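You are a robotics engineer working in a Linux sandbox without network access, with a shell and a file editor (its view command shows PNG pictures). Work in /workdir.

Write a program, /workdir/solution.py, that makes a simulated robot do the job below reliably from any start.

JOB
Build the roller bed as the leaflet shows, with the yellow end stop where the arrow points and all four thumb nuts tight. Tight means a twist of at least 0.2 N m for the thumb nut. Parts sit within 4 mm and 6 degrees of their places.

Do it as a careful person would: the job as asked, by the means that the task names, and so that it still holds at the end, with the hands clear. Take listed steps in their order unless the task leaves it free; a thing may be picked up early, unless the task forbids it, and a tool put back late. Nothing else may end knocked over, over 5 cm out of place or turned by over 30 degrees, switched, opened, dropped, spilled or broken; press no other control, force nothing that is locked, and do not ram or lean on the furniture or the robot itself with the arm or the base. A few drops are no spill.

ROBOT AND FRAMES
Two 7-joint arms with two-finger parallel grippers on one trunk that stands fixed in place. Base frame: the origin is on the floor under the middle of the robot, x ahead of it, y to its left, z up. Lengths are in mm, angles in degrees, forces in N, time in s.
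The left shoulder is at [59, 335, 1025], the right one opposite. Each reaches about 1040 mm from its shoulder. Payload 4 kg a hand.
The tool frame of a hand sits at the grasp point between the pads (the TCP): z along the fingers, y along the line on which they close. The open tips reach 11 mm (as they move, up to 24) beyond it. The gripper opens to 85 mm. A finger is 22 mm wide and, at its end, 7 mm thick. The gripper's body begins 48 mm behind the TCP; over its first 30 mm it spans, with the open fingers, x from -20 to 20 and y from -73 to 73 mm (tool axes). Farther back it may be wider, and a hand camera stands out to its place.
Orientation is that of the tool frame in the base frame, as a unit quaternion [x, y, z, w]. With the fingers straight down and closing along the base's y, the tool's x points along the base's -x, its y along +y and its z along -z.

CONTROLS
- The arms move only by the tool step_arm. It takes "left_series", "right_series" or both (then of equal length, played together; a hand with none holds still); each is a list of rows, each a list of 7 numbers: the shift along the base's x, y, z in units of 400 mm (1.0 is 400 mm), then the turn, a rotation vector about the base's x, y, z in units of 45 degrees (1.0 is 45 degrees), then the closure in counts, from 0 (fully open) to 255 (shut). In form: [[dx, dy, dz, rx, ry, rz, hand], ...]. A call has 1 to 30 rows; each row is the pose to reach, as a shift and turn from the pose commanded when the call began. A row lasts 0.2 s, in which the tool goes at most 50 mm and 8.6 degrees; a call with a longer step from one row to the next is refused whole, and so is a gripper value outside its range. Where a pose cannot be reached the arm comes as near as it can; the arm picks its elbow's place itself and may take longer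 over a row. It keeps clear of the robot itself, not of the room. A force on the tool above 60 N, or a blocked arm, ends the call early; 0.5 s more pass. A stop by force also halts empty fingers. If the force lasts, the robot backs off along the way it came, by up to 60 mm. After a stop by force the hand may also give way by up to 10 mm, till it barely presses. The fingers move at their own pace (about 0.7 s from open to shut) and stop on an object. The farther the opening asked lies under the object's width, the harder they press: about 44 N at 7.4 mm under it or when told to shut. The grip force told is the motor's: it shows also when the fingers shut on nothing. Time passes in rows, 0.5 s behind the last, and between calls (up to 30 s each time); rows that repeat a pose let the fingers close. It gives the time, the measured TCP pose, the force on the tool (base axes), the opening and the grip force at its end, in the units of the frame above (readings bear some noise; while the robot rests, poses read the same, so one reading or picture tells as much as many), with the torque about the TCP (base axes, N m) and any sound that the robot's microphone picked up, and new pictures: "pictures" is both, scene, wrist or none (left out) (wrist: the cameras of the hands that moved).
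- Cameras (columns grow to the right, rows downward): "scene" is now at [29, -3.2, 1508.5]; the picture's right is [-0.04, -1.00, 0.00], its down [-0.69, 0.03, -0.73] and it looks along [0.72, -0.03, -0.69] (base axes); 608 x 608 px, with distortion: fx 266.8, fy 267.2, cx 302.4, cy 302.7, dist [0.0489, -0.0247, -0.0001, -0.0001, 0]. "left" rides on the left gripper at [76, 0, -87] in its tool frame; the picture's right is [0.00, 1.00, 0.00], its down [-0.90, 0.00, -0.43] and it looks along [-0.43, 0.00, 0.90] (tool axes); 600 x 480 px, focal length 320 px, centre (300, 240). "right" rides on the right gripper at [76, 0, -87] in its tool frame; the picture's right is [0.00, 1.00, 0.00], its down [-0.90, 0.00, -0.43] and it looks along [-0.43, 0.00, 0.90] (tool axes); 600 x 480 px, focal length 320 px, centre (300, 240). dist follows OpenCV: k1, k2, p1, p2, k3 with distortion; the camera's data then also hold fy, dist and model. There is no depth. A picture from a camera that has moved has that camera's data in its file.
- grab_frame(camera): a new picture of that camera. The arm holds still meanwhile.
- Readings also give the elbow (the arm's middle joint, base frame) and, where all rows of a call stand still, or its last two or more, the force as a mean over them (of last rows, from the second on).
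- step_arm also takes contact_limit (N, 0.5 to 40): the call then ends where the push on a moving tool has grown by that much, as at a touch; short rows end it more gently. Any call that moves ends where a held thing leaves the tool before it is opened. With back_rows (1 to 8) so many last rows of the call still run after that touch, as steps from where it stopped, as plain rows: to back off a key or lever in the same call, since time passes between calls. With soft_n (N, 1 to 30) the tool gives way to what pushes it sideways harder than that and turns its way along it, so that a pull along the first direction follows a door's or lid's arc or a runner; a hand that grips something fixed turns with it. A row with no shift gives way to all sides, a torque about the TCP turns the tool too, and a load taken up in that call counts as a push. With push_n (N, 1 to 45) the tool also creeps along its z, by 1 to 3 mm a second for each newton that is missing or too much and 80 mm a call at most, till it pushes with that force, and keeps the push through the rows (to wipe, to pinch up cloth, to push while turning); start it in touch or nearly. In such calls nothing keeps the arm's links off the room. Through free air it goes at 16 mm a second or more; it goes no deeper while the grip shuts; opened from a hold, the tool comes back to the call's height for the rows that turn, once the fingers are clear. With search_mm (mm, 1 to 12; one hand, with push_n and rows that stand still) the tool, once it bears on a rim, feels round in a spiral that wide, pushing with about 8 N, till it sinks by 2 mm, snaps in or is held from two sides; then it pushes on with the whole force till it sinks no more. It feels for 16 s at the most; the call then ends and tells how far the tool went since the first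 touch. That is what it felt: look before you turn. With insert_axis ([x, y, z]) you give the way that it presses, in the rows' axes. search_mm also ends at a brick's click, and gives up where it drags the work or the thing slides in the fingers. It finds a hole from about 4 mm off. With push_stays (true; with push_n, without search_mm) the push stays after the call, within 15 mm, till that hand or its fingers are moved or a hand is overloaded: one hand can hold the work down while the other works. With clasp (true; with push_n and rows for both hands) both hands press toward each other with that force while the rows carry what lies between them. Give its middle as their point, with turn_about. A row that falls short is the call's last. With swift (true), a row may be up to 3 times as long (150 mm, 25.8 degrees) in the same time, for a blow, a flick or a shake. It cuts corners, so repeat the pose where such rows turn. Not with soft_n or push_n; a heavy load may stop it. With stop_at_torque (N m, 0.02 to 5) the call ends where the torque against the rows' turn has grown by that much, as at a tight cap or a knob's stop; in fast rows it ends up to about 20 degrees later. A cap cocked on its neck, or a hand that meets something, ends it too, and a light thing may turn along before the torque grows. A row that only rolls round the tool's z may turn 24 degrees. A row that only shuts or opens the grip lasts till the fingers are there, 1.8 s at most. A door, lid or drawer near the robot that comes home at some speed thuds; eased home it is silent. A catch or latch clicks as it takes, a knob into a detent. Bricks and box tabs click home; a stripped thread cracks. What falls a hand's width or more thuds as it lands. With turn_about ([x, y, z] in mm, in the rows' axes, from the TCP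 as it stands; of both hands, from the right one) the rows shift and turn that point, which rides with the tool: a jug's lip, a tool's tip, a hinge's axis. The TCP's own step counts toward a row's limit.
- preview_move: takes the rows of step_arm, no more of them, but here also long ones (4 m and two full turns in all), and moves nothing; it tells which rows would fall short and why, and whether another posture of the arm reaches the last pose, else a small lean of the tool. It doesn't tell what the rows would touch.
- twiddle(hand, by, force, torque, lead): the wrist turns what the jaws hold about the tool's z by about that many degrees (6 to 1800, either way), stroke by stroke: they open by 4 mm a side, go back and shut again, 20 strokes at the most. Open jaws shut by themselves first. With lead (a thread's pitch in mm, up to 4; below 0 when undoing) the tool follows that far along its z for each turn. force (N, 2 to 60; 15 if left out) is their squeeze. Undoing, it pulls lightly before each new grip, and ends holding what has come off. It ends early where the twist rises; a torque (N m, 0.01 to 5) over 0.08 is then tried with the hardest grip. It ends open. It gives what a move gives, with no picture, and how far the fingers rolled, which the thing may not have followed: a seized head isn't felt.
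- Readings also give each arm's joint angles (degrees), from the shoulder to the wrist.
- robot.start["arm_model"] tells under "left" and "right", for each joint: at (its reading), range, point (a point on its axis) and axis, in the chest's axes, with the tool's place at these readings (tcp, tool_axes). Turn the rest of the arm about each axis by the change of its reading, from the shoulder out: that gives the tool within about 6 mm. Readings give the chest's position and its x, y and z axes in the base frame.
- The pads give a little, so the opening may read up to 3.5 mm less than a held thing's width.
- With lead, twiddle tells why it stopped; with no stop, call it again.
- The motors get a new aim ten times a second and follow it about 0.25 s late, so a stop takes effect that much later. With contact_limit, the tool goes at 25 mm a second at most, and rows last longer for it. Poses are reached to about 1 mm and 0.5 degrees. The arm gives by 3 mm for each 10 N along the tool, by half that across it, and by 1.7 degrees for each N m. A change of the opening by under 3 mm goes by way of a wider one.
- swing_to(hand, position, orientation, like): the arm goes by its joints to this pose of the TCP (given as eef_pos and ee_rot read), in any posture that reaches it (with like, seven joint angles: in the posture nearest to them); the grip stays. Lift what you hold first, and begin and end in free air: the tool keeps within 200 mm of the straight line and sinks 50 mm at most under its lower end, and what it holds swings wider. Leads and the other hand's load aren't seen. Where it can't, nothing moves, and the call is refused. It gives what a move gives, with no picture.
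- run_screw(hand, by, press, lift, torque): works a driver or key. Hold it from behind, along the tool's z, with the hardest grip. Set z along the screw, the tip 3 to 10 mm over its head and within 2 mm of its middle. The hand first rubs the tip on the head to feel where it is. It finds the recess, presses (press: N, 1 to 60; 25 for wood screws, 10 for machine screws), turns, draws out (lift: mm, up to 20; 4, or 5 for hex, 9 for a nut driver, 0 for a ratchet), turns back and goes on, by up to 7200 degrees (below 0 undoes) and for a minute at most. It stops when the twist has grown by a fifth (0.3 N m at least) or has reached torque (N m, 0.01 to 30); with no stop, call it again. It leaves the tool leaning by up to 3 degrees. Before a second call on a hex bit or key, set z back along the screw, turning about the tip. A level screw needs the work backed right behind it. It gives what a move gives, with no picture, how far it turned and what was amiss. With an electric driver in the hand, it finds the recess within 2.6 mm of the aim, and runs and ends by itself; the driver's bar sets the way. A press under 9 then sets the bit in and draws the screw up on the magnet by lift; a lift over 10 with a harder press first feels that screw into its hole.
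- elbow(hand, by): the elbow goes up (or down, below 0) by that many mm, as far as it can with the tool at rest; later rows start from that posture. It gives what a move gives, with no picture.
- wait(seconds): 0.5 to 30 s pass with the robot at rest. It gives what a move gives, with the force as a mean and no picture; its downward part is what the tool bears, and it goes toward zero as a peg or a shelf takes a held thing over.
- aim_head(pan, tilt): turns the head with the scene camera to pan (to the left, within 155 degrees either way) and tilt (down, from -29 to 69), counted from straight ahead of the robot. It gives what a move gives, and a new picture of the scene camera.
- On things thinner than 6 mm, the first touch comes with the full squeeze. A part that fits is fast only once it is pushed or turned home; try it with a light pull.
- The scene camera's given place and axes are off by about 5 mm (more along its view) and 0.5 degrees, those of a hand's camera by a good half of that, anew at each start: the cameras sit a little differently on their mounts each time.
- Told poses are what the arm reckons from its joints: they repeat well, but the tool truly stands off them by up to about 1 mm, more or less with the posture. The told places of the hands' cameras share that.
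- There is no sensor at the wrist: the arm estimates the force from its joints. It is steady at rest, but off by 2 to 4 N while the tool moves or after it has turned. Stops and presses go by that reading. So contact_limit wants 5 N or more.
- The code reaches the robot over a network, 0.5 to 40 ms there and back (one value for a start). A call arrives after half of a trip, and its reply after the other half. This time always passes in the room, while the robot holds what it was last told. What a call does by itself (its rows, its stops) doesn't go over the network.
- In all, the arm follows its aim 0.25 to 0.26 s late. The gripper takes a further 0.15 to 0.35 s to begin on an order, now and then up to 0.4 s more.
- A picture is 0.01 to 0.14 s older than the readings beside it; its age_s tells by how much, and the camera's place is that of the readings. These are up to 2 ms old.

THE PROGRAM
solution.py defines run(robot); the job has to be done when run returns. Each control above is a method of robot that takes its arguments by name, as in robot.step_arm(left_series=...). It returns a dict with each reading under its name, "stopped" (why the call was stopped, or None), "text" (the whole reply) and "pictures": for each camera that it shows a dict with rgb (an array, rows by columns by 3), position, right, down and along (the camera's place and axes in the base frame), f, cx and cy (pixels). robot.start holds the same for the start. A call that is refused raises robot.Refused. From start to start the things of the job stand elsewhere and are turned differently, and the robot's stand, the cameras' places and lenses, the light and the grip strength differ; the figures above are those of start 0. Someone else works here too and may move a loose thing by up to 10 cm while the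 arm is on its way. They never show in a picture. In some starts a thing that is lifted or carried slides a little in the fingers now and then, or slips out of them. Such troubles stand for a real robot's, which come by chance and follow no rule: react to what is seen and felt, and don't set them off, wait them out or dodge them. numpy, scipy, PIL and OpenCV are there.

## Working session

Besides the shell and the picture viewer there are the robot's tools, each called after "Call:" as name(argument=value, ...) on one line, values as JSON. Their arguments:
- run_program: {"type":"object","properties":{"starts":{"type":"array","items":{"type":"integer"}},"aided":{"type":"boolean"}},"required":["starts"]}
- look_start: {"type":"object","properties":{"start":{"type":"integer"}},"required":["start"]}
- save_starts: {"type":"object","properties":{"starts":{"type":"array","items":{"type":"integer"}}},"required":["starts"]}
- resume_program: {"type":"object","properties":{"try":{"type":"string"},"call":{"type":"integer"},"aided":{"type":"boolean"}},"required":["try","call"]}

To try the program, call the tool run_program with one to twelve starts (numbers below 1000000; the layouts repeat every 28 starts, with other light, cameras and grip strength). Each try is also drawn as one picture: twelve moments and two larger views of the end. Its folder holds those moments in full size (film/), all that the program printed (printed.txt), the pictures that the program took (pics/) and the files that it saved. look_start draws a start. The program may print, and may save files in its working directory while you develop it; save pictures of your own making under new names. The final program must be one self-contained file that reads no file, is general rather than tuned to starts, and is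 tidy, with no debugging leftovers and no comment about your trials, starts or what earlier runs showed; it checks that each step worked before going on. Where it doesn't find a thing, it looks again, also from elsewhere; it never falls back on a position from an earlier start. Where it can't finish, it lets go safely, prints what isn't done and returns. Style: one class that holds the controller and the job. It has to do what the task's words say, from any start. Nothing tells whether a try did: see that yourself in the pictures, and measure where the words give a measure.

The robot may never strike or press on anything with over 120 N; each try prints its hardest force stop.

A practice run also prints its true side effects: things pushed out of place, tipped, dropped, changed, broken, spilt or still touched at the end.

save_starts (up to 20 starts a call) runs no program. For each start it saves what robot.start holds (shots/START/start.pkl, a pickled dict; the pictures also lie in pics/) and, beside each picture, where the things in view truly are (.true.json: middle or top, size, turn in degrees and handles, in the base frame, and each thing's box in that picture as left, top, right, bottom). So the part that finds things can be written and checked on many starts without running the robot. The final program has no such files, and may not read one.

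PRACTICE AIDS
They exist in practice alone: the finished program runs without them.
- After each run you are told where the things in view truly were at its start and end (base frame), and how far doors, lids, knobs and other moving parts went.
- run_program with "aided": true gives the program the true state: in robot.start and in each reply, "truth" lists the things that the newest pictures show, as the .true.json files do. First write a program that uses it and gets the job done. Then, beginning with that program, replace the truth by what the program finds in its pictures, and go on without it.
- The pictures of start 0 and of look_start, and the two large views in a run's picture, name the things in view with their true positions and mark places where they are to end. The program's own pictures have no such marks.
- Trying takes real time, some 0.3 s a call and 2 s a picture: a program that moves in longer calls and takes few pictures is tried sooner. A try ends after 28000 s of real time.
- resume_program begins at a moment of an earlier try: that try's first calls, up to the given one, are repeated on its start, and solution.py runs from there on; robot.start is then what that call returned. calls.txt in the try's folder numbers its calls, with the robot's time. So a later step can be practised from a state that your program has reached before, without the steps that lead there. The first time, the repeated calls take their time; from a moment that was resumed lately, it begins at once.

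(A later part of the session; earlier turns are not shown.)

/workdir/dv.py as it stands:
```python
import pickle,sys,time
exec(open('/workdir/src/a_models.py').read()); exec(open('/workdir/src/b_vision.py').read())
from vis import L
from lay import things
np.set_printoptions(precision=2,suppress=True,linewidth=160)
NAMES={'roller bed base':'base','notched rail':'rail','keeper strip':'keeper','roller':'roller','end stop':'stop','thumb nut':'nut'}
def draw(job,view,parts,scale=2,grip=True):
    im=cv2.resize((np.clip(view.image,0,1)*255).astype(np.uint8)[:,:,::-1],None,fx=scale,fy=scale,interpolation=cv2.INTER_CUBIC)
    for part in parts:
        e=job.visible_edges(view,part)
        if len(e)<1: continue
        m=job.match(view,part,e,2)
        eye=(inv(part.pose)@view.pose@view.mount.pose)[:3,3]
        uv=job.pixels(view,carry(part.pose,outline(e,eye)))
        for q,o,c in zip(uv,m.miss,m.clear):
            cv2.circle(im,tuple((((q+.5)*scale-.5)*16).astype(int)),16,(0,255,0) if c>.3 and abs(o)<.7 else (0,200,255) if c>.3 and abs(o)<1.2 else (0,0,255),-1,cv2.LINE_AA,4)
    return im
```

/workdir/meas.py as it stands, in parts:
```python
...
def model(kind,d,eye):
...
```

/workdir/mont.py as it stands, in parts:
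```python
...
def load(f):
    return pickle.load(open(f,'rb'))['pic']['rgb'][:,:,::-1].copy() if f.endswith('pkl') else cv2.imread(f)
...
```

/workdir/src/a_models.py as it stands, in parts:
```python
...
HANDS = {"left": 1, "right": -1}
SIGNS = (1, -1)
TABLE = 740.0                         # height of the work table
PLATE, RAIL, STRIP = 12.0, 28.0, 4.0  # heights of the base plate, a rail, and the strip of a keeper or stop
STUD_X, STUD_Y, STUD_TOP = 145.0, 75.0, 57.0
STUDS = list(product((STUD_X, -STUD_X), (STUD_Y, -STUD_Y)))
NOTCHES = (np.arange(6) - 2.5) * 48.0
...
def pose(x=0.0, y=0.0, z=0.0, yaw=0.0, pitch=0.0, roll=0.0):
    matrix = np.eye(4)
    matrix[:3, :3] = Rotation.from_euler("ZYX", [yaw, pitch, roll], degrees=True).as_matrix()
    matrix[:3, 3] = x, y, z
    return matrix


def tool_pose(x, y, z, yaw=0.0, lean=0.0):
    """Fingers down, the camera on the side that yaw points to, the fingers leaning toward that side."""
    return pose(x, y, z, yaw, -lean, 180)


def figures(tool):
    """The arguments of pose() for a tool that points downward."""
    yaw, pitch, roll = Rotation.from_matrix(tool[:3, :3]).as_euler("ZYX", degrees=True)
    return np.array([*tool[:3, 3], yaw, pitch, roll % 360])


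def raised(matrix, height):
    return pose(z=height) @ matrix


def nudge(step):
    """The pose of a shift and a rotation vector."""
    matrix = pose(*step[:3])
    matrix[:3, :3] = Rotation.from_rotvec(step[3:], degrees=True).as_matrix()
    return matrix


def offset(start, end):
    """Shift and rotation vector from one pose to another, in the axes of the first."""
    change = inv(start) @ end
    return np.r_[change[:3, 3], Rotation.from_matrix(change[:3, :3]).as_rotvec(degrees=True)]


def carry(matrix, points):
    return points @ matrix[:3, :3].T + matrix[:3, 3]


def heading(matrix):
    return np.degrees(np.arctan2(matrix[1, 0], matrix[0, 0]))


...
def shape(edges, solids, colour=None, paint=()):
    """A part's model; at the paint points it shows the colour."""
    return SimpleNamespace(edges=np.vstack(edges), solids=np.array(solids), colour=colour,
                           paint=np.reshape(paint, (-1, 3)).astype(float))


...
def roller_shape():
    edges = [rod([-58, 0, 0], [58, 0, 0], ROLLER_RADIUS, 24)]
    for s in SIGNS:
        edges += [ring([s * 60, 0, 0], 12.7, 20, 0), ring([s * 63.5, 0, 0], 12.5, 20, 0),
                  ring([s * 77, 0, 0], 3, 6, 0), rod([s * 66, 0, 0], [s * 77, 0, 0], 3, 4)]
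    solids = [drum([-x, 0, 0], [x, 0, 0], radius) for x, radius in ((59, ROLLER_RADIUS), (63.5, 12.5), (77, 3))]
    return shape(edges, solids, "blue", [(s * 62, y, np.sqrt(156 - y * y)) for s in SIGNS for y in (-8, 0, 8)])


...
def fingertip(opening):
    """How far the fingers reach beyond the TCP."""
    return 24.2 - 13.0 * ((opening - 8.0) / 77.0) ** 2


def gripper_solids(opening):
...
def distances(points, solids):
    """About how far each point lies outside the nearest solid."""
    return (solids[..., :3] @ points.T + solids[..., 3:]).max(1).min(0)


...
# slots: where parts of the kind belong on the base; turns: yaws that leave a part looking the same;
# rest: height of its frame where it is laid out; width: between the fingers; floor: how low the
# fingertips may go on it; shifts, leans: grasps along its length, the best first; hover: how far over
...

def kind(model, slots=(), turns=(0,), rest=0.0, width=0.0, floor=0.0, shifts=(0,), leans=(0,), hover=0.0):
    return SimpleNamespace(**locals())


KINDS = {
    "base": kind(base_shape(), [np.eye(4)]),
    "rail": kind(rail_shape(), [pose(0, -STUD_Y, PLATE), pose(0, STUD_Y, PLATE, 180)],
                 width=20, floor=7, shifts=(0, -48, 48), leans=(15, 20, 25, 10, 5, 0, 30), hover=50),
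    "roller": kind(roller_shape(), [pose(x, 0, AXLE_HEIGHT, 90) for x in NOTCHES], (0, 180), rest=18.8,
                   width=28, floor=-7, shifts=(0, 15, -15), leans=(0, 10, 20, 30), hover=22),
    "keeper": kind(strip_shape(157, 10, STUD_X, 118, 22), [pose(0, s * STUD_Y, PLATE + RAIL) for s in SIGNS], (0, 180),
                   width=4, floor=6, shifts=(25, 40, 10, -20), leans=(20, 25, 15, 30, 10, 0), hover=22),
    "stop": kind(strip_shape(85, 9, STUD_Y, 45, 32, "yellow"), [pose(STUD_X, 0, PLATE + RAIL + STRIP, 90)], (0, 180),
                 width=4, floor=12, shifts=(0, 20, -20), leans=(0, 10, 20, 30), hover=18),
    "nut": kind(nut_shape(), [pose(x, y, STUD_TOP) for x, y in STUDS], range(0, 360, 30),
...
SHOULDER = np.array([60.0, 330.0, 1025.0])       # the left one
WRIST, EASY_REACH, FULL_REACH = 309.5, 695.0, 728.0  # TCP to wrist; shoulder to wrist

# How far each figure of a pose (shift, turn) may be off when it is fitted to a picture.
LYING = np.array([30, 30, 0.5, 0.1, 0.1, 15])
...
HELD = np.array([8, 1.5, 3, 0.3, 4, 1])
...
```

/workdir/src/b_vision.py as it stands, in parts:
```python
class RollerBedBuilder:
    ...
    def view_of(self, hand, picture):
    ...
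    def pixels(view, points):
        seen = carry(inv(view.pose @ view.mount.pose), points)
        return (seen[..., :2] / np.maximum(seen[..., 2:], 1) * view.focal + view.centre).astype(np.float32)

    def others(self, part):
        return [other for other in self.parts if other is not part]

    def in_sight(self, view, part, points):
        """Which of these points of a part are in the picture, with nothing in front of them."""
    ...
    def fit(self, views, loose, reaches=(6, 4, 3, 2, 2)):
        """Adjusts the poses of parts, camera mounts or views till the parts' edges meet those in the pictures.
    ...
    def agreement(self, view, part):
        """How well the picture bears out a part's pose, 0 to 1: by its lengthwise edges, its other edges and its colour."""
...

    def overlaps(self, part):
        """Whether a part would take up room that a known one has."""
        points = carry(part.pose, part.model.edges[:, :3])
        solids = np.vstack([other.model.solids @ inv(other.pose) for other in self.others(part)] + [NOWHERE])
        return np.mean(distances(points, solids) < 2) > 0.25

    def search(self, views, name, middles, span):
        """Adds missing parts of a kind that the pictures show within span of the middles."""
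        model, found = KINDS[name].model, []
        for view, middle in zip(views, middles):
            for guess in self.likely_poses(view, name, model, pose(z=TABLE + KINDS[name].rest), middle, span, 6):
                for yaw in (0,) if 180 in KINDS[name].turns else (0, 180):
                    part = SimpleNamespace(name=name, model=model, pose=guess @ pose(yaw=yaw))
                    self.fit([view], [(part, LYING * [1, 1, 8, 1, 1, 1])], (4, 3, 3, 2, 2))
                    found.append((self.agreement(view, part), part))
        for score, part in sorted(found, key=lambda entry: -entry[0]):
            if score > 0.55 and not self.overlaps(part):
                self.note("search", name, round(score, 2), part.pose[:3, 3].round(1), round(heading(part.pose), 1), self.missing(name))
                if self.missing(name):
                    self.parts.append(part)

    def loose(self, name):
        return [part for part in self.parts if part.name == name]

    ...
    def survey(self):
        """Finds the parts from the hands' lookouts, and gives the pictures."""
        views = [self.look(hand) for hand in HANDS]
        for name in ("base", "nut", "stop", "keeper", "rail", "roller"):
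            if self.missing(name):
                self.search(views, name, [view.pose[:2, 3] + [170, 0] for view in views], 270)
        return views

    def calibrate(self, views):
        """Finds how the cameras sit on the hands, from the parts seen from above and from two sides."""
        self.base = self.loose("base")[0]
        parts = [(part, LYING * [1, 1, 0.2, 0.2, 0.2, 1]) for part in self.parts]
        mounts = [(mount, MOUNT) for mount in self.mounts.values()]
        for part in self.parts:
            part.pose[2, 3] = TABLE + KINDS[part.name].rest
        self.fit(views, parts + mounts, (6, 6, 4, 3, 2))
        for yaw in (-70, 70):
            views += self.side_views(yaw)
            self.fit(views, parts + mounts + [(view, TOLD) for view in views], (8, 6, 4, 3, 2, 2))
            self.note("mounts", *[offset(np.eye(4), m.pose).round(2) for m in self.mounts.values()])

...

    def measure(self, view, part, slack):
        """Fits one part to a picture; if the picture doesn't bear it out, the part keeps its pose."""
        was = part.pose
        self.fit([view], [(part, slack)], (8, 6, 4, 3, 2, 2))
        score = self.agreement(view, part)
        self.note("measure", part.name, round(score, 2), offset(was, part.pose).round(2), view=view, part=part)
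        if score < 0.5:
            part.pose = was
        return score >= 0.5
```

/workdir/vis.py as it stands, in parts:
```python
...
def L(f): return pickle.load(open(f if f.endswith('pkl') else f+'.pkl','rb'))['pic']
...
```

View /workdir/pics/m.png

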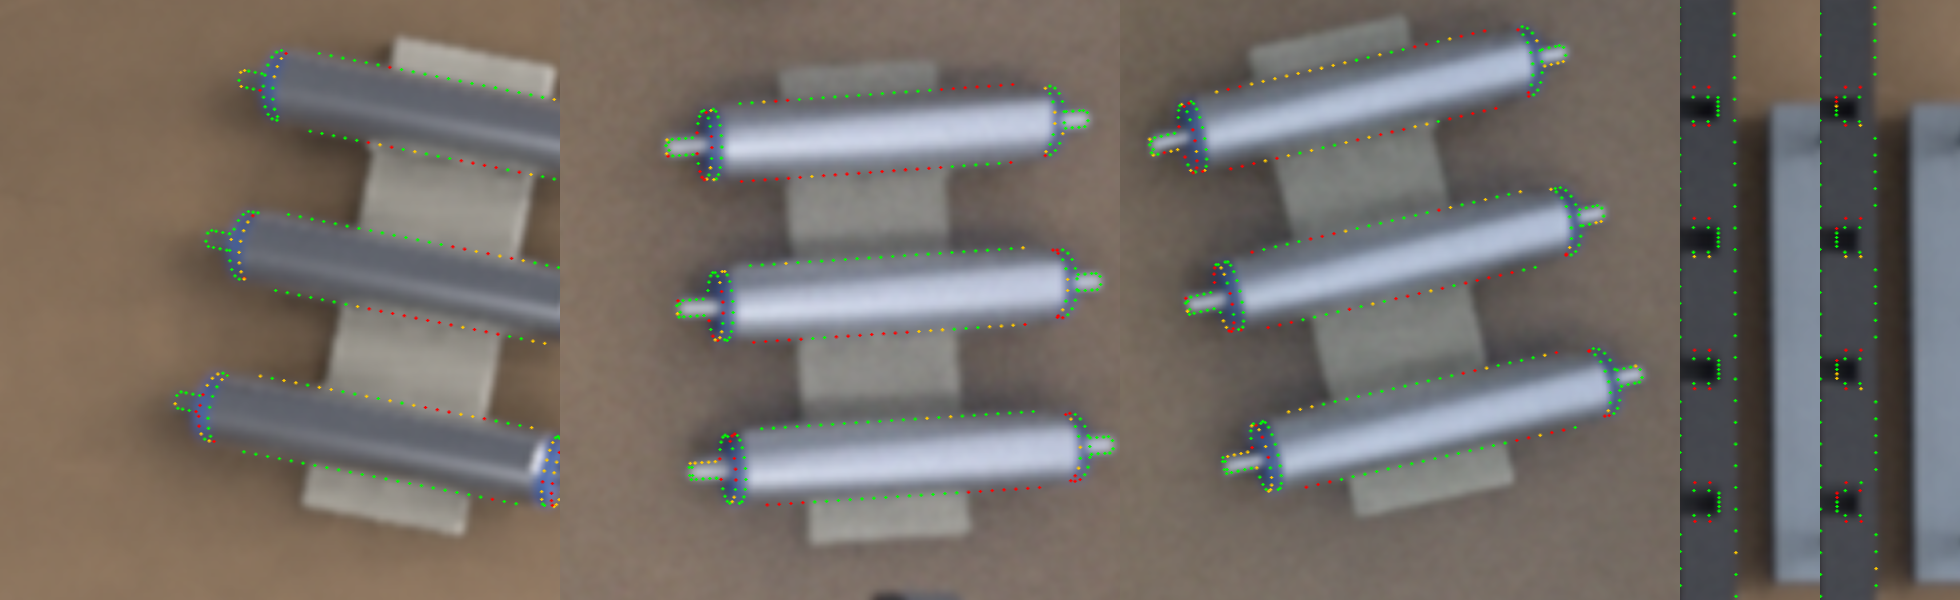

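```bash
cd /workdir && python3 - <<'EOF'
s=open('src/a_models.py').read()
s=s.replace('ROLLER_RADIUS, 24)]','ROLLER_RADIUS, 14)]')
s=s.replace('floor=0.0, shifts','floors=(0,), shifts').replace('floor=7,','floors=(7, 15),').replace('floor=-7','floors=(-7,)').replace('floor=6,','floors=(6,),').replace('floor=12','floors=(12,)').replace('floor=5','floors=(5,)').replace('width: between the fingers; floor:','width: between the fingers; floors:')
s=s.replace('''# How far each figure''','''LOOK = 130.0                                     # a part is looked at from so far over its grasp

# How far each figure''')
open('src/a_models.py','w').write(s)
s=open('src/b_vision.py').read()
s=s.replace('''                    found.append((self.agreement(view, part), part))''','''                    self.mind_notches(view, part)
                    found.append((self.agreement(view, part), part))
                    part.pose[2, 3] = guess[2, 3]''')
s=s.replace('''        for part in self.parts:
            part.pose[2, 3] = TABLE + KINDS[part.name].rest
''','')
s=s.replace('np.mean(distances(points, solids) < 2) > 0.25','np.mean(distances(points, solids) < 4) > 0.3')
s=s.replace('''    def overlaps(self''','''    def mind_notches(self, view, part):
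        """Turns the pose of a rail round if the picture shows the notches on its other side."""
        if part.name != "rail":
            return
        spots = np.array([[x + dx, s * 7.0, RAIL] for s in SIGNS for x in NOTCHES for dx in (-13, 0, 13)])
        colours = cv2.remap(view.image, self.pixels(view, carry(part.pose, spots))[None], None, cv2.INTER_LINEAR)
        before, notch, after = colours.reshape(2, 6, 3, 3).transpose(2, 0, 1, 3)
        shown = self.in_sight(view, part, spots).reshape(2, 6, 3).all((0, 2))
        open_side, closed_side = norm(before + after - 2 * notch, axis=2) @ shown
        self.note("notches", round(open_side, 2), round(closed_side, 2), shown.sum())
        if closed_side > open_side:
            part.pose = part.pose @ pose(yaw=180)

    def overlaps(self''')
s=s.replace('''    def measure(self, view, part, slack):''','''    def measure(self, view, part, slack, reaches=(5, 4, 3, 2, 2)):''').replace('self.fit([view], [(part, slack)], (8, 6, 4, 3, 2, 2))','self.fit([view], [(part, slack)], reaches)')
open('src/b_vision.py','w').write(s)
EOF
cat > src/c_job.py <<'EOF'

    # ------------------------------------------------------------ moving

    def measured(self, hand):
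        tool = pose(*self.reading[hand + "_eef_pos"])
        tool[:3, :3] = Rotation.from_quat(self.reading[hand + "_ee_rot"]).as_matrix()
        return tool

    def row(self, hand, goal):
        start = self.aim[hand]
        turn = Rotation.from_matrix(goal[:3, :3] @ start[:3, :3].T).as_rotvec(degrees=True)
        closure = np.clip(255 * (1 - self.opening[hand] / 85.3), 0, 255)
        return np.r_[(goal - start)[:3, 3] / 400, turn / 45, closure].tolist()

    def move(self, goals, pace=45.0, **stops):
        """Takes hands straight to their goals, pace mm a row at most. Tells whether nothing stopped them."""
        starts = {hand: figures(self.aim[hand]) for hand in goals}
        ways = {hand: figures(goals[hand]) - starts[hand] for hand in goals}
        count = int(max(max(norm(way[:3]) / pace, norm(way[3:]) / 7.5) for way in ways.values())) + 1
        shares = np.minimum(np.arange(1, count + 2) / count, 1)
        for first in range(0, len(shares), 30):
            series = {}
            for hand in goals:
                track = [pose(*starts[hand] + share * ways[hand]) for share in shares[first:first + 30]]
                series[hand + "_series"] = [self.row(hand, step) for step in track]
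                self.aim[hand] = track[-1]
            self.reading = self.robot.step_arm(**series, **stops)
            self.note("move", hands=list(goals))
            if self.reading["stopped"]:
                self.aim.update({hand: self.measured(hand) for hand in goals})
                return False
        return True

    def glide(self, hand, goal):
        """A move through free air, where the arm should end as aimed."""
        for _ in range(2):
            if not self.move({hand: goal}, 35.0 if self.held[hand] else 45.0):
                raise RuntimeError(f"the {hand} hand was stopped: {self.reading['stopped']}")
            error = offset(goal, self.measured(hand))
            if norm(error[:3]) < 1.8 and norm(error[3:]) < 0.8:
                return
            self.aim[hand] = self.measured(hand)

    def safe_height(self, hand):
        """The lowest TCP height at which the hand and what it holds pass over everything."""
        part = self.held[hand]
        top = max(carry(other.pose, other.model.edges[:, :3])[:, 2].max() for other in self.others(part))
        if not part:
            return top + 50
        return top + 18 + self.aim[hand][2, 3] - carry(self.aim[hand] @ part.grip, part.model.edges[:, :3])[:, 2].min()

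    def travel(self, hand, goal):
        """Up, across and down; a held part is drawn toward the robot before it is turned."""
        level, start = self.safe_height(hand), self.aim[hand]
        if start[2, 3] < level - 1:
            self.glide(hand, raised(start, level - start[2, 3]))
        if self.held[hand] and start[0, 3] > goal[0, 3] + 40 and abs(heading(start) - heading(goal)) > 30:
            self.glide(hand, pose(goal[0, 3] - start[0, 3]) @ self.aim[hand])
        if goal[2, 3] < level - 1:
            self.glide(hand, raised(goal, level - goal[2, 3]))
        self.glide(hand, goal)

    def set_opening(self, hands, opening):
        self.opening.update(dict.fromkeys(hands, opening))
        self.reading = self.robot.step_arm(**{hand + "_series": [self.row(hand, self.aim[hand])] for hand in hands})
        self.note("grip", hands=hands)

    @staticmethod
    def lookout(hand):
        """From here a hand's camera sees its half of the table, and the arm is out of the other's way."""
        return tool_pose(530, 270 * HANDS[hand] - 20, TABLE + 370, lean=27)

    def unfold(self, hand):
        """Swings an arm to its lookout, with the elbow up and the wrist mid-range."""
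        goal = self.lookout(hand)
        self.reading = self.robot.swing_to(hand=hand, position=goal[:3, 3].tolist(), like=[5, 10, 0, 90, 0, 55, 0],
                                           orientation=Rotation.from_matrix(goal[:3, :3]).as_quat().tolist())
        self.aim[hand] = self.measured(hand) if self.reading["stopped"] else goal

    def retire(self, *hands):
        for hand in hands:
            if norm(offset(self.aim[hand], self.lookout(hand))) > 10:
                self.travel(hand, self.lookout(hand))

    def make_way(self, hand):
        self.retire(*[other for other in HANDS if other != hand])

    # ------------------------------------------------------------ choosing hand and grasp

    @staticmethod
    def stretch(hand, tool):
        """From the shoulder to the wrist."""
        return tool[:3, 3] - WRIST * tool[:3, 2] - SHOULDER * [1, HANDS[hand], 1]

    def strain(self, hand, tool):
        """How awkward a pose is for an arm; from 1000 on it is out of the question."""
        stretch = self.stretch(hand, tool)
        length, yaw = norm(stretch), abs(heading(tool))
        if length > FULL_REACH or yaw > 125 or tool[1, 3] * HANDS[hand] < -180:
            return 1000.0
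        slope = np.arcsin(stretch[2] / length) - np.arccos((length ** 2 + FOREARM ** 2 - UPPER_ARM ** 2) / (2 * length * FOREARM))
        forearm = np.r_[np.cos(slope) * stretch[:2] / norm(stretch[:2]), np.sin(slope)]
        wrist_bend = np.degrees(np.arccos(forearm @ tool[:3, 2]))
        return max(length - EASY_REACH, 0) + 2 * max(25 - wrist_bend, 0) + 0.01 * length + 0.05 * yaw

    @staticmethod
    def grasps(name):
        """Tool poses in the frame of a part, each with how much less it is liked than the best."""
        spec, bite = KINDS[name], 8.0
        for yaw, (i, shift), (j, lean), (k, floor) in product(
                {*spec.turns, 180}, enumerate(spec.shifts), enumerate(spec.leans), enumerate(spec.floors)):
            height = floor + bite * np.cos(np.radians(lean)) + 11 * np.sin(np.radians(lean))
            grasp = pose(yaw=yaw) @ tool_pose(shift, 0, height, lean=lean) @ pose(z=bite - fingertip(spec.width))
            yield grasp, 8 * i + 3 * j + 8 * k

    def plan(self, parts, places):
        """The easiest way to bring one of these parts, all of a kind, to one of these places."""
        name = parts[0].name
        fingers = gripper_solids(KINDS[name].width + 16)
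        around = []
        for part in parts:
            points = np.vstack([carry(other.pose, other.model.edges[:, :3]) for other in self.others(part)])
            around.append(np.vstack([points[norm(points - part.pose[:3, 3], axis=1) < 130], [0, 0, 0]]))
        goals = [(index, place @ pose(yaw=yaw)) for index, place in enumerate(places) for yaw in KINDS[name].turns]
        best = SimpleNamespace(cost=1000.0, hand=None)
        for hand, (grasp, dislike) in product(HANDS, self.grasps(name)):
            puts = [self.strain(hand, raised(goal @ grasp, 50)) for _, goal in goals]
            for part, points in zip(parts, around):
                tool = part.pose @ grasp
                cost = dislike + min(puts) + self.strain(hand, raised(tool, 0.7 * LOOK))
                if cost < best.cost:
                    cost += 25 * max(4 - distances(carry(inv(tool), points), fingers).min(), 0)
                if cost < best.cost:
                    index, goal = goals[np.argmin(puts)]
                    best = SimpleNamespace(cost=cost, hand=hand, part=part, grasp=grasp, index=index, goal=goal)
        if not best.hand:
            raise RuntimeError(f"no hand can bring a {name} to its place")
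        self.note("plan", name, best.hand, round(best.cost), figures(best.part.pose @ best.grasp).round(), figures(best.goal @ best.grasp).round())
        return best

    # ------------------------------------------------------------ taking and placing

    def pick(self, hand, part, grasp):
        width = KINDS[part.name].width
        self.make_way(hand)
        self.opening[hand] = 60.0
        self.travel(hand, raised(part.pose @ grasp, LOOK))
        view, expected = self.look(hand), part.pose
        if not self.measure(view, part, LYING):
            self.parts = self.others(part)
            raise RuntimeError(f"the {part.name} isn't where it was")
        self.mind_notches(view, part)
        if abs(offset(expected, part.pose)[5]) > 90:
            raise RuntimeError(f"the {part.name} lies the other way round")
        self.opening[hand] = width + 16.0
        self.glide(hand, raised(part.pose @ grasp, 35))
        if not self.move({hand: part.pose @ grasp}, 5.0, contact_limit=12):
            raise RuntimeError(f"the fingers met something on their way to the {part.name}")
        self.set_opening([hand], 0.0)
        if not -3.5 < self.reading[hand + "_width"] - width < 2:
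            raise RuntimeError(f"the fingers didn't close on the {part.name}")
        self.held[hand], part.grip = part, inv(grasp)
        self.vacated.append(part.pose)

    def measure_held(self, view, hand):
        part = self.held[hand]
        if not self.measure(view, part, HELD, (12, 8, 5, 3, 2, 2)):
            raise RuntimeError(f"the {part.name} isn't in the fingers as it was taken")
        part.grip = inv(view.tool) @ part.pose

    def misfit(self, part, slot):
        """How far the two ends of a part are from where a slot has them, in the slot's axes."""
        ends = np.outer(SIGNS, [part.model.edges[:, 0].max(), 0, 0])
        return carry(inv(self.base.pose @ slot) @ part.pose, ends) - ends

    def line_up(self, hand, slot):
        """Moves the hand till one picture shows the held part at this pose relative to the base."""
        part = self.held[hand]
        for _ in range(4):
            view = self.look(hand)
            self.measure_held(view, hand)
            if not self.measure(view, self.base, LYING, (8, 6, 4, 3, 2, 2)):
                raise RuntimeError("the base isn't where it was")
            misfit = self.misfit(part, slot)
            self.note("misfit", misfit.round(2).ravel())
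            if abs(misfit[:, :2]).max() < 0.45 and abs(misfit[:, 2]).max() < 1.5:
                return
            self.move({hand: self.base.pose @ slot @ inv(part.pose) @ self.aim[hand]}, 5.0)

    def lower(self, hand, slot, depth):
        """Lowers the held part gently. Tells whether it went along, to this height over its slot."""
        part = self.held[hand]
        self.move({hand: raised(self.aim[hand], depth - self.misfit(part, slot)[:, 2].mean())}, 4.0, contact_limit=12)
        self.measure_held(self.look(hand), hand)
        self.note("lower", depth, self.misfit(part, slot).round(2).ravel())
        return self.misfit(part, slot)[:, 2].max() < depth + 3

    def release(self, hand):
        part, self.held[hand] = self.held[hand], None
        self.set_opening([hand], KINDS[part.name].width + 9.0)
        self.glide(hand, raised(self.aim[hand], 40))

    def seat(self, hand, slot):
        part = self.held[hand]
        hover = KINDS[part.name].hover
        self.travel(hand, raised(self.base.pose @ slot, hover) @ inv(part.grip))
        for aside in ((0, 0), (0, 0), (0, 0.8), (0, -0.8), (0.8, 0), (-0.8, 0)):
            self.line_up(hand, raised(slot @ pose(*aside), hover))
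            if self.lower(hand, slot, hover - 13) and self.lower(hand, slot, -0.5):
                return self.release(hand)
            self.move({hand: raised(self.aim[hand], hover - self.misfit(part, slot)[:, 2].min())}, 8.0)
        raise RuntimeError(f"the {part.name} doesn't go into its place")

    def check_seated(self, hand, part, slot):
        """Looks at a part that has been let go; once it is seen in its slot, it counts as a piece of the base."""
        self.opening[hand] = 60.0
        self.glide(hand, raised(self.aim[hand], 50))
        view = self.look(hand)
        self.measure(view, self.base, LYING)
        part.pose = self.base.pose @ slot
        if not self.measure(view, part, np.array([3, 3, 3, 0.3, 1, 1])) or abs(self.misfit(part, slot)).max() > 3:
            raise RuntimeError(f"the {part.name} doesn't sit in its place")
        self.note("seated", self.misfit(part, slot).round(2).ravel())
        self.add_to_base(part, slot)

    def add_to_base(self, part, slot):
        edges = part.model.edges
        edges = np.c_[carry(slot, edges[:, :3]), edges[:, 3:6] @ slot[:3, :3].T, edges[:, 6]]
        self.base.model = shape([self.base.model.edges] + [edges] * (part.name != "roller"),
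                                [*self.base.model.solids, *part.model.solids @ inv(slot)])
        self.parts = self.others(part)

    def install(self, name):
        """Brings one part of a kind to an open slot."""
        slots = self.open_slots[name]
        job = self.plan(self.loose(name), [self.base.pose @ slot for slot in slots])
        slot = inv(self.base.pose) @ job.goal
        self.pick(job.hand, job.part, job.grasp)
        self.seat(job.hand, slot)
        self.check_seated(job.hand, job.part, slot)
        del slots[job.index]

    def set_aside(self, part, keep_free):
        """Puts a part down where another one has lain, clear of these solids and of all other parts."""
        solids = np.vstack([keep_free] + [other.model.solids @ inv(other.pose) for other in self.others(part)])
        places = [pose(*place[:2, 3], TABLE, heading(place)) @ pose(x, y)
                  for place, x, y in product(self.vacated, (0, 50, -50), (0, 12, -12))]
        room = [distances(carry(place, part.model.edges[:, :3]), solids).min() for place in places]
        job = self.plan([part], [place for place, gap in zip(places, room) if gap >= min(max(room), 25)])
        self.pick(job.hand, part, job.grasp)
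        self.travel(job.hand, raised(job.goal, 20) @ inv(part.grip))
        self.measure_held(self.look(job.hand), job.hand)
        self.move({job.hand: raised(job.goal, -0.5) @ inv(part.grip)}, 4.0, contact_limit=10)
        part.pose = job.goal
        self.release(job.hand)

    # ------------------------------------------------------------ bringing the far studs within reach

    def stud_reach(self, base_pose):
        """How far an arm must stretch to work upright over the worst stud."""
        studs = carry(base_pose, np.array([(x, y, STUD_TOP + 45) for x, y in STUDS]))
        return max(min(norm(self.stretch(hand, tool_pose(*stud))) for hand in HANDS) for stud in studs)

    def plan_slide(self):
        """The shortest slide of the base that brings all studs within reach, and the parts that are in its way."""
        now, options = self.base.pose, []
        skew = heading(now) % 180 - 90
        for aside, share in product((0, 12, -12, 25, -25), (0.5, 1)):
            goal = pose(0, aside) @ now @ pose(yaw=-share * skew)
            while self.stud_reach(goal) > EASY_REACH + 5:
                goal = pose(-3) @ goal
            swept = np.vstack([KINDS["base"].model.solids @ inv(now @ nudge(done * offset(now, goal)))
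                               for done in (0.25, 0.5, 0.75, 1)])
            gaps = [(distances(carry(part.pose, part.model.edges[:, :3]), swept).min(), part)
                    for part in self.others(self.base)]
            cost = norm((goal - now)[:2, 3]) + sum(150 if gap < 6 else 2 * max(20 - gap, 0) for gap, _ in gaps)
            options.append((cost, goal, swept, [part for gap, part in gaps if gap < 6]))
        return min(options, key=lambda option: option[0])[1:]

    def slide_base(self):
        """Draws the base toward the robot by its two near studs."""
        goal, swept, in_the_way = self.plan_slide()
        self.note("slide", self.base.pose[:3, 3].round(), goal[:3, 3].round(), round(heading(goal)), [p.name for p in in_the_way])
        for part in in_the_way:
            self.set_aside(part, swept)
        near = sorted(STUDS, key=lambda stud: (self.base.pose @ pose(*stud))[0, 3])[:2]
        near.sort(key=lambda stud: -(self.base.pose @ pose(*stud))[1, 3])
        yaw = -np.copysign(90, heading(self.base.pose))
        grasps = {hand: tool_pose(*stud, STUD_TOP - 11 + fingertip(6), yaw) for hand, stud in zip(HANDS, near)}
        for hand in sorted(HANDS, key=lambda hand: self.aim[hand][2, 3]):
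            self.opening[hand] = 24.0
            self.travel(hand, raised(self.base.pose @ grasps[hand], 70))
        if not all([self.measure(self.look(hand), self.base, LYING) for hand in HANDS]):
            raise RuntimeError("the base isn't where it was")
        self.move({hand: raised(self.base.pose @ grasps[hand], 20) for hand in HANDS})
        if not self.move({hand: self.base.pose @ grasps[hand] for hand in HANDS}, 5.0, contact_limit=12):
            raise RuntimeError("the fingers met something on their way to the studs")
        self.set_opening(HANDS, 0.0)
        if not all(4 < self.reading[hand + "_width"] < 8 for hand in HANDS):
            raise RuntimeError("the fingers didn't close on the studs")
        before = np.array([self.measured(hand)[:3, 3] for hand in HANDS])
        self.move({hand: pose(-3) @ goal @ grasps[hand] for hand in HANDS}, 5.0)
        after = np.array([self.measured(hand)[:3, 3] for hand in HANDS])
        turn = np.diff([np.degrees(np.arctan2(*-np.diff(grips, axis=0)[0, :2] * [-1, 1])) for grips in (before, after)])[0]
        self.base.pose = pose(*after.mean(0)[:2], 0, turn) @ pose(*-before.mean(0)[:2]) @ self.base.pose
        self.set_opening(HANDS, 24.0)
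        self.move({hand: raised(self.aim[hand], 90) for hand in HANDS})
        if not all([self.measure(self.look(hand), self.base, LYING, (10, 8, 6, 4, 3, 2)) for hand in HANDS]):
            raise RuntimeError("the base isn't where it was slid")

    # ------------------------------------------------------------ the job

    def prepare(self):
        for hand in HANDS:
            self.unfold(hand)
        self.reading = self.robot.wait(seconds=0.5)
        self.calibrate(self.survey())
EOF
cat > src/dev.py <<'EOF'


import pickle, traceback, os, time
np.set_printoptions(precision=2, suppress=True, linewidth=200)
class Counter:
    def __init__(s, robot, n=0): s.r = robot; s.n = n; s.start = robot.start; s.Refused = robot.Refused; s.last = None
    def __getattr__(s, k):
        f = getattr(s.r, k)
        def g(**a):
            s.n += 1; s.last = f(**a)
            if k in ('twiddle',): LOG.write(f'{s.n} {k} {a} -> {s.last["text"][:600]}\n')
            return s.last
        return g
class Dev(RollerBedBuilder):
    def note(s, *a, hands=(), view=None, part=None):
        l = s.reading; x = ''
        for h in hands:
            x += f" | {h[0]} {figures(s.aim[h]).round(1)[:5]} e{(figures(s.measured(h))-figures(s.aim[h])).round(1)} F{l[h+'_contact_force']} T{l[h+'_wrist_torque']} w{l[h+'_width']} J{[round(j) for j in l[h+'_joint angles']]}"
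        if hands and l['stopped']: x += ' STOP ' + str(l['stopped'])
        if hands and 'sound' in l['text'].lower(): x += ' SOUND ' + ' '.join(t for t in l['text'].split('\n') if 'sound' in t.lower())
        LOG.write(f"{s.robot.n} t{l['clock']:.0f} " + ' '.join(map(str, a)) + x + '\n'); LOG.flush()
        if view is not None: s.shots.setdefault(view.n, []).append(pickle.dumps((part.name, part.pose, a)))
    def look(s, hand):
        v = super().look(hand); v.n = s.robot.n
        pic = s.robot.last['pictures'][hand]
        pickle.dump(dict(pic=pic, hand=hand, truth=s.robot.last.get('truth'), state=s.state()), open(f'v{v.n:04d}.pkl', 'wb'))
        return v
    def state(s): return {k: v for k, v in s.__dict__.items() if k not in ('robot', 'shots')} | {'reading': {k: v for k, v in s.reading.items() if k != 'pictures'}}
    def checkpoint(s, name):
        s.note('CHECKPOINT', name); pickle.dump(s.state(), open(f'c{s.robot.n:04d}.pkl', 'wb'))
def run(robot):
    global LOG
    LOG = open('log.txt', 'w'); t0 = time.time()
    j = Dev(Counter(robot, RESUME[1] if RESUME else 0)); j.shots = {}
    if RESUME:
        j.__dict__.update(pickle.load(open(f'/workdir/runs/{RESUME[0]}/c{RESUME[1]:04d}.pkl', 'rb')))
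    try: script(j)
    except Exception: LOG.write(traceback.format_exc()); print(traceback.format_exc()[-300:])
    LOG.write(f'real {time.time()-t0:.0f}\n'); LOG.close()
EOF
cat > src/script.py <<'EOF'
RESUME=None
def script(j):
    j.prepare(); j.checkpoint('prepared')
    j.install('rail'); j.checkpoint('rail')
    j.slide_base(); j.checkpoint('slid')
    for name in ('rail','roller','keeper','stop'):
        while j.open_slots[name]:
            j.install(name); j.checkpoint(name)
EOF
sed -i 's/^WRIST, EASY_REACH, FULL_REACH = .*/UPPER_ARM, FOREARM, WRIST = 420.8, 314.4, 309.5  # lengths; the last is from the wrist to the TCP\nEASY_REACH, FULL_REACH = 695.0, 728.0            # from the shoulder to the wrist/' src/a_models.py
cat > mk.sh <<'EOF'
cd /workdir; cat src/a_models.py src/b_vision.py src/c_job.py src/dev.py src/script.py > solution.py; python3 -c "import ast;ast.parse(open('solution.py').read())"
EOF
sh mk.sh; sed -i "s#exec(open('/workdir/src/b_vision.py').read())#exec(open('/workdir/src/b_vision.py').read()+open('/workdir/src/c_job.py').read())#" dv.py
python3 t3.py 0 6 8 15 | cut -c1-600
cat > t6.py <<'EOF'
from dv import *
class J(RollerBedBuilder):
    def __init__(s,n):
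        s.n=n; s.k=0
        super().__init__(SimpleNamespace(start={'left_width':85,'right_width':85}))
    def measured(s,h): return np.eye(4)
    def note(s,*a,**k):
        if a[0] in('plan',): print(*a)
        if a[0]=='notches' and a[3]>3: s.N.append(a[1:3])
    def look(s,h): return s.view_of(h,L(f'runs/009_start{s.n}/s{h[0]}0'))
    def side_views(s,yaw): return [s.view_of(h,L(f'runs/009_start{s.n}/c{h[0]}{int(yaw>0)}')) for h in HANDS]
for n in map(int,sys.argv[1:]):
    j=J(n); j.N=[]; j.calibrate(j.survey()); print(n,np.array(j.N[:2]+j.N[12:14]).ravel())
    for name in j.open_slots:
        slots=j.open_slots[name]
        while slots:
            t0=time.time(); job=j.plan(j.loose(name),[j.base.pose@s for s in slots]); j.add_to_base(job.part,slots.pop(job.index))
            if name=='rail' and slots:
                g,_,w=j.plan_slide(); print('slide',j.base.pose[:2,3],g[:2,3],round(heading(g)),[p.name for p in w],time.time()-t0); j.base.pose=g
                for p in w: p.pose=job.part.pose
    print(time.time()-t0)
EOF
python3 t6.py 8 18
```

```text
0 times 10.1 1.0 missing {}
   bas0.97(-91) nut0.96(-0) nut0.95(87) nut0.92(152) nut0.91(43) sto0.94(84) kee0.97(1) kee0.93(-1) kee0.65(179)X kee0.64(168)X kee0.59(179)X rai0.92(-3) rai0.91(-1) rol0.90(106) rol0.89(106) rol0.87(90) rol0.86(106) rol0.85(90) rol0.80(89)
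   []
6 times 10.9 0.9 missing {}
   bas0.97(-85) nut0.96(87) nut0.96(87) nut0.92(43) nut0.89(152) sto0.93(79) kee0.95(2) kee0.90(0) kee0.64(178)X kee0.58(179)X rai0.89(-2) rai0.88(-1) rol0.91(93) rol0.89(93) rol0.82(103) rol0.79(94) rol0.78(103) rol0.72(103)
   ['nut[-46.1  99.9]']
8 times 9.9 0.9 missing {}
   bas0.97(-90) nut0.94(174) nut0.93(65) nut0.91(0) nut0.90(43) sto0.93(100) kee0.95(2) kee0.94(179) kee0.62(10)X rai0.82(-0) rai0.78(5) rol0.86(79) rol0.84(79) rol0.82(78) rol0.81(78) rol0.77(79) rol0.62(76)
   []
15 times 9.5 0.8 missing {}
   bas0.98(-94) nut0.96(87) nut0.93(43) nut0.92(87) nut0.92(43) sto0.92(86) kee0.97(0) kee0.83(4) kee0.72(-0)X kee0.68(-0)X kee0.56(106)X rai0.93(-0) rai0.87(6) rol0.84(86) rol0.83(86) rol0.82(86) rol0.80(94) rol0.79(94) rol0.69(94)
   []
8 [3.01 0.11 0.11 3.03 2.47 0.13 0.13 2.6 ]
plan rail right 21 [ 752. -214.  773.    5.  -15.  180.] [617.  -3. 785. -90. -15. 180.]
slide [691.74  -6.72] [646.74  -6.72] -90 ['stop'] 0.08644843101501465Traceback (most recent call last):
  File "/workdir/t6.py", line 17, in <module>
    t0=time.time(); job=j.plan(j.loose(name),[j.base.pose@s for s in slots]); j.add_to_base(job.part,slots.pop(job.index))
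                        ~~~~~~^^^^^^^^^^^^^^^^^^^^^^^^^^^^^^^^^^^^^^^^^^^^^^
  File "<string>", line 393, in plan
RuntimeError: no hand can bring a rail to its place
```

```bash
cd /workdir && python3 - <<'EOF'
s=open('src/c_job.py').read()
s=s.replace('''        length, yaw = norm(stretch), abs(heading(tool))
        if length > FULL_REACH or yaw > 125 or''','''        length, outward = norm(stretch), heading(tool) * HANDS[hand]
        if length > FULL_REACH or abs(outward) > 125 or''')
s=s.replace('''        return max(length - EASY_REACH, 0) + 2 * max(25 - wrist_bend, 0) + 0.01 * length + 0.05 * yaw''','''        return (max(length - EASY_REACH, 0) + 2 * max(25 - wrist_bend, 0) + max(outward - 45, 0)
                + 0.01 * length + 0.05 * abs(outward))''')
open('src/c_job.py','w').write(s)
EOF
python3 t6.py 8 18 15; sh mk.sh
```

```text
8 [3.01 0.11 0.11 3.03 2.47 0.13 0.13 2.6 ]
plan rail left 25 [696. 185. 781.   0. -15. 180.] [617.  -3. 793. -90. -15. 180.]
slide [691.74  -6.72] [646.74  -6.72] -90 ['stop'] 0.08315515518188477
plan rail right 24 [ 749. -214.  773.    5.  -25.  180.] [722. -13. 785.  90. -25. 180.]
plan roller right 16 [ 571. -426.  775.   78.    0.  180.] [ 647. -127.  790.    0.    0.  180.]
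plan roller right 16 [ 630. -438.  775.   78.    0.  180.] [647. -79. 790.   0.   0. 180.]
plan roller left 17 [ 572.  396.  775. -100.    0.  180.] [646. 113. 790.   0.   0. 180.]
plan roller right 17 [ 685. -449.  775.   76.   -0.  180.] [647. -31. 790.   0.   0. 180.]
plan roller left 18 [ 631.  385.  775. -101.    0.  180.] [647.  65. 790.   0.   0. 180.]
plan roller left 18 [ 690.  374.  775. -101.   -0.  180.] [647.  17. 790.   0.   0. 180.]
plan keeper right 16 [ 695. -276.  772.    2.  -20.  180.] [572.  13. 812.  90. -20. 180.]
plan keeper left 33 [712. 232. 772.  -1. -25. 180.] [722. -25. 812. -90. -25. 180.]
plan stop left 19 [694. 185. 779.   0. -20. 180.] [ 642. -152.  822.    0.  -20.  180.]
plan nut right 15 [ 771. -340.  770.    0.  -10.  180.] [ 570. -152.  827.    0.  -10.  180.]
plan nut right 16 [ 754. -430.  770.    5.  -10.  180.] [ 720. -151.  827.    0.  -10.  180.]
plan nut left 18 [813. 383. 771.  -6. -20. 180.] [566. 138. 828.   0. -20. 180.]
plan nut left 19 [808. 308. 771.  13. -20. 180.] [716. 139. 827.   0. -20. 180.]
0.06541943550109863
18 [3.82 0.09 0.09 3.83 2.62 0.08 0.07 2.69]
plan rail left 17 [692. 188. 773.  -5. -15. 180.] [660. -38. 785. -85. -15. 180.]
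slide [735.39 -36.28] [645.39 -24.28] -88 ['stop'] 0.10712456703186035
plan rail right 23 [ 698. -239.  773.   -2.  -25.  180.] [721. -28. 785.  92. -25. 180.]
plan roller left 16 [564. 348. 775. -77.   0. 180.] [640.  96. 790.   2.   0. 180.]
plan roller left 16 [623. 362. 775. -77.  -0. 180.] [642.  48. 790.   2.   0. 180.]
plan roller right 16 [ 558. -427.  775.   94.   -0.  180.] [ 651. -144.  790.    2.    0.  180.]
plan roller right 17 [ 618. -423.  775.   94.   -0.  180.] [648. -96. 790.   2.   0. 180.]
plan roller left 17 [681. 375. 775. -77.  -0. 180.] [644.  -0. 790.   2.   0. 180.]
plan roller right 18 [ 678. -418.  775.   94.   -0.  180.] [646. -48. 790.   2.   0. 180.]
plan keeper left 16 [719. 236. 772.   0. -20. 180.] [571. -47. 812. -88. -20. 180.]
plan keeper right 29 [ 713. -298.  773.   -2.  -25.  180.] [720.  -3. 812.  92. -25. 180.]
plan stop left 34 [691. 188. 779.  -5. -20. 180.] [ 646. -169.  822.    2.  -20.  180.]
plan nut right 15 [ 740. -437.  770.  -11.  -10.  180.] [ 574. -172.  827.    2.  -10.  180.]
plan nut left 16 [775. 398. 770.  13. -10. 180.] [562. 117. 827.   2. -10. 180.]
plan nut left 17 [781. 295. 770.  13. -10. 180.] [712. 124. 827.   2. -10. 180.]
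plan nut right 19 [ 836. -367.  771.   -3.  -20.  180.] [ 721. -166.  828.    2.  -20.  180.]
0.07434773445129395
15 [3.13 0.14 0.14 3.14 1.67 0.09 0.06 1.8 ]
plan rail left 17 [678. 189. 773.  -0. -15. 180.] [617.  -4. 785. -94. -15. 180.]
slide [691.8  -13.07] [646.8   -1.07] -90 ['stop'] 0.08326578140258789
plan rail right 24 [ 795. -227.  773.    6.  -25.  180.] [722.  -8. 785.  90. -25. 180.]
plan roller left 16 [549. 381. 775. -94.  -0. 180.] [647. 119. 790.  -0.   0. 180.]
plan roller right 16 [ 557. -461.  775.   93.   -0.  180.] [ 647. -121.  790.   -0.    0.  180.]
plan roller left 17 [609. 377. 775. -94.  -0. 180.] [647.  71. 790.  -0.   0. 180.]
plan roller right 17 [ 617. -457.  775.   94.   -0.  180.] [647. -73. 790.  -0.   0. 180.]
plan roller left 18 [669. 373. 775. -94.   0. 180.] [647.  23. 790.  -0.   0. 180.]
plan roller right 18 [ 677. -453.  775.   94.   -0.  180.] [647. -25. 790.  -0.   0. 180.]
plan keeper right 16 [ 700. -293.  773.    3.  -20.  180.] [572.  18. 812.  90. -20. 180.]
plan keeper left 32 [738. 250. 773.  -0. -25. 180.] [722. -19. 812. -90. -25. 180.]
plan stop left 18 [676. 189. 779.  -0. -20. 180.] [ 641. -146.  822.    0.  -20.  180.]
plan nut left 13 [727. 305. 768.  -3.  -0. 180.] [572. 144. 825.  -0.   0. 180.]
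plan nut right 15 [ 747. -409.  770.   13.  -10.  180.] [ 569. -146.  827.    0.  -10.  180.]
plan nut left 19 [802. 361. 771.  13. -20. 180.] [717. 144. 827.   0. -20. 180.]
plan nut right 22 [ 871. -338.  771.   -3.  -25.  180.] [ 715. -146.  828.    0.  -25.  180.]
0.06697654724121094
```

```bash
cd /workdir && python3 - <<'EOF'
s=open('src/c_job.py').read()
a=s.index('    def retire'); b=s.index('    # ------------------------------------------------------------ choosing')
s=s[:a]+'''    def make_way(self, hand):
        """Parks the other arm to the side."""
        other, = HANDS.keys() - {hand}
        parked = tool_pose(520, 430 * HANDS[other], TABLE + 260, lean=10)
        if norm(offset(self.aim[other], parked)) > 10:
            self.travel(other, parked)

'''+s[b:]
s=s.replace("From here a hand's camera sees its half of the table, and the arm is out of the other's way.","From here a hand's camera sees its half of the table.")
open('src/c_job.py','w').write(s)
EOF
sh mk.sh
```

```text
(no output)
```

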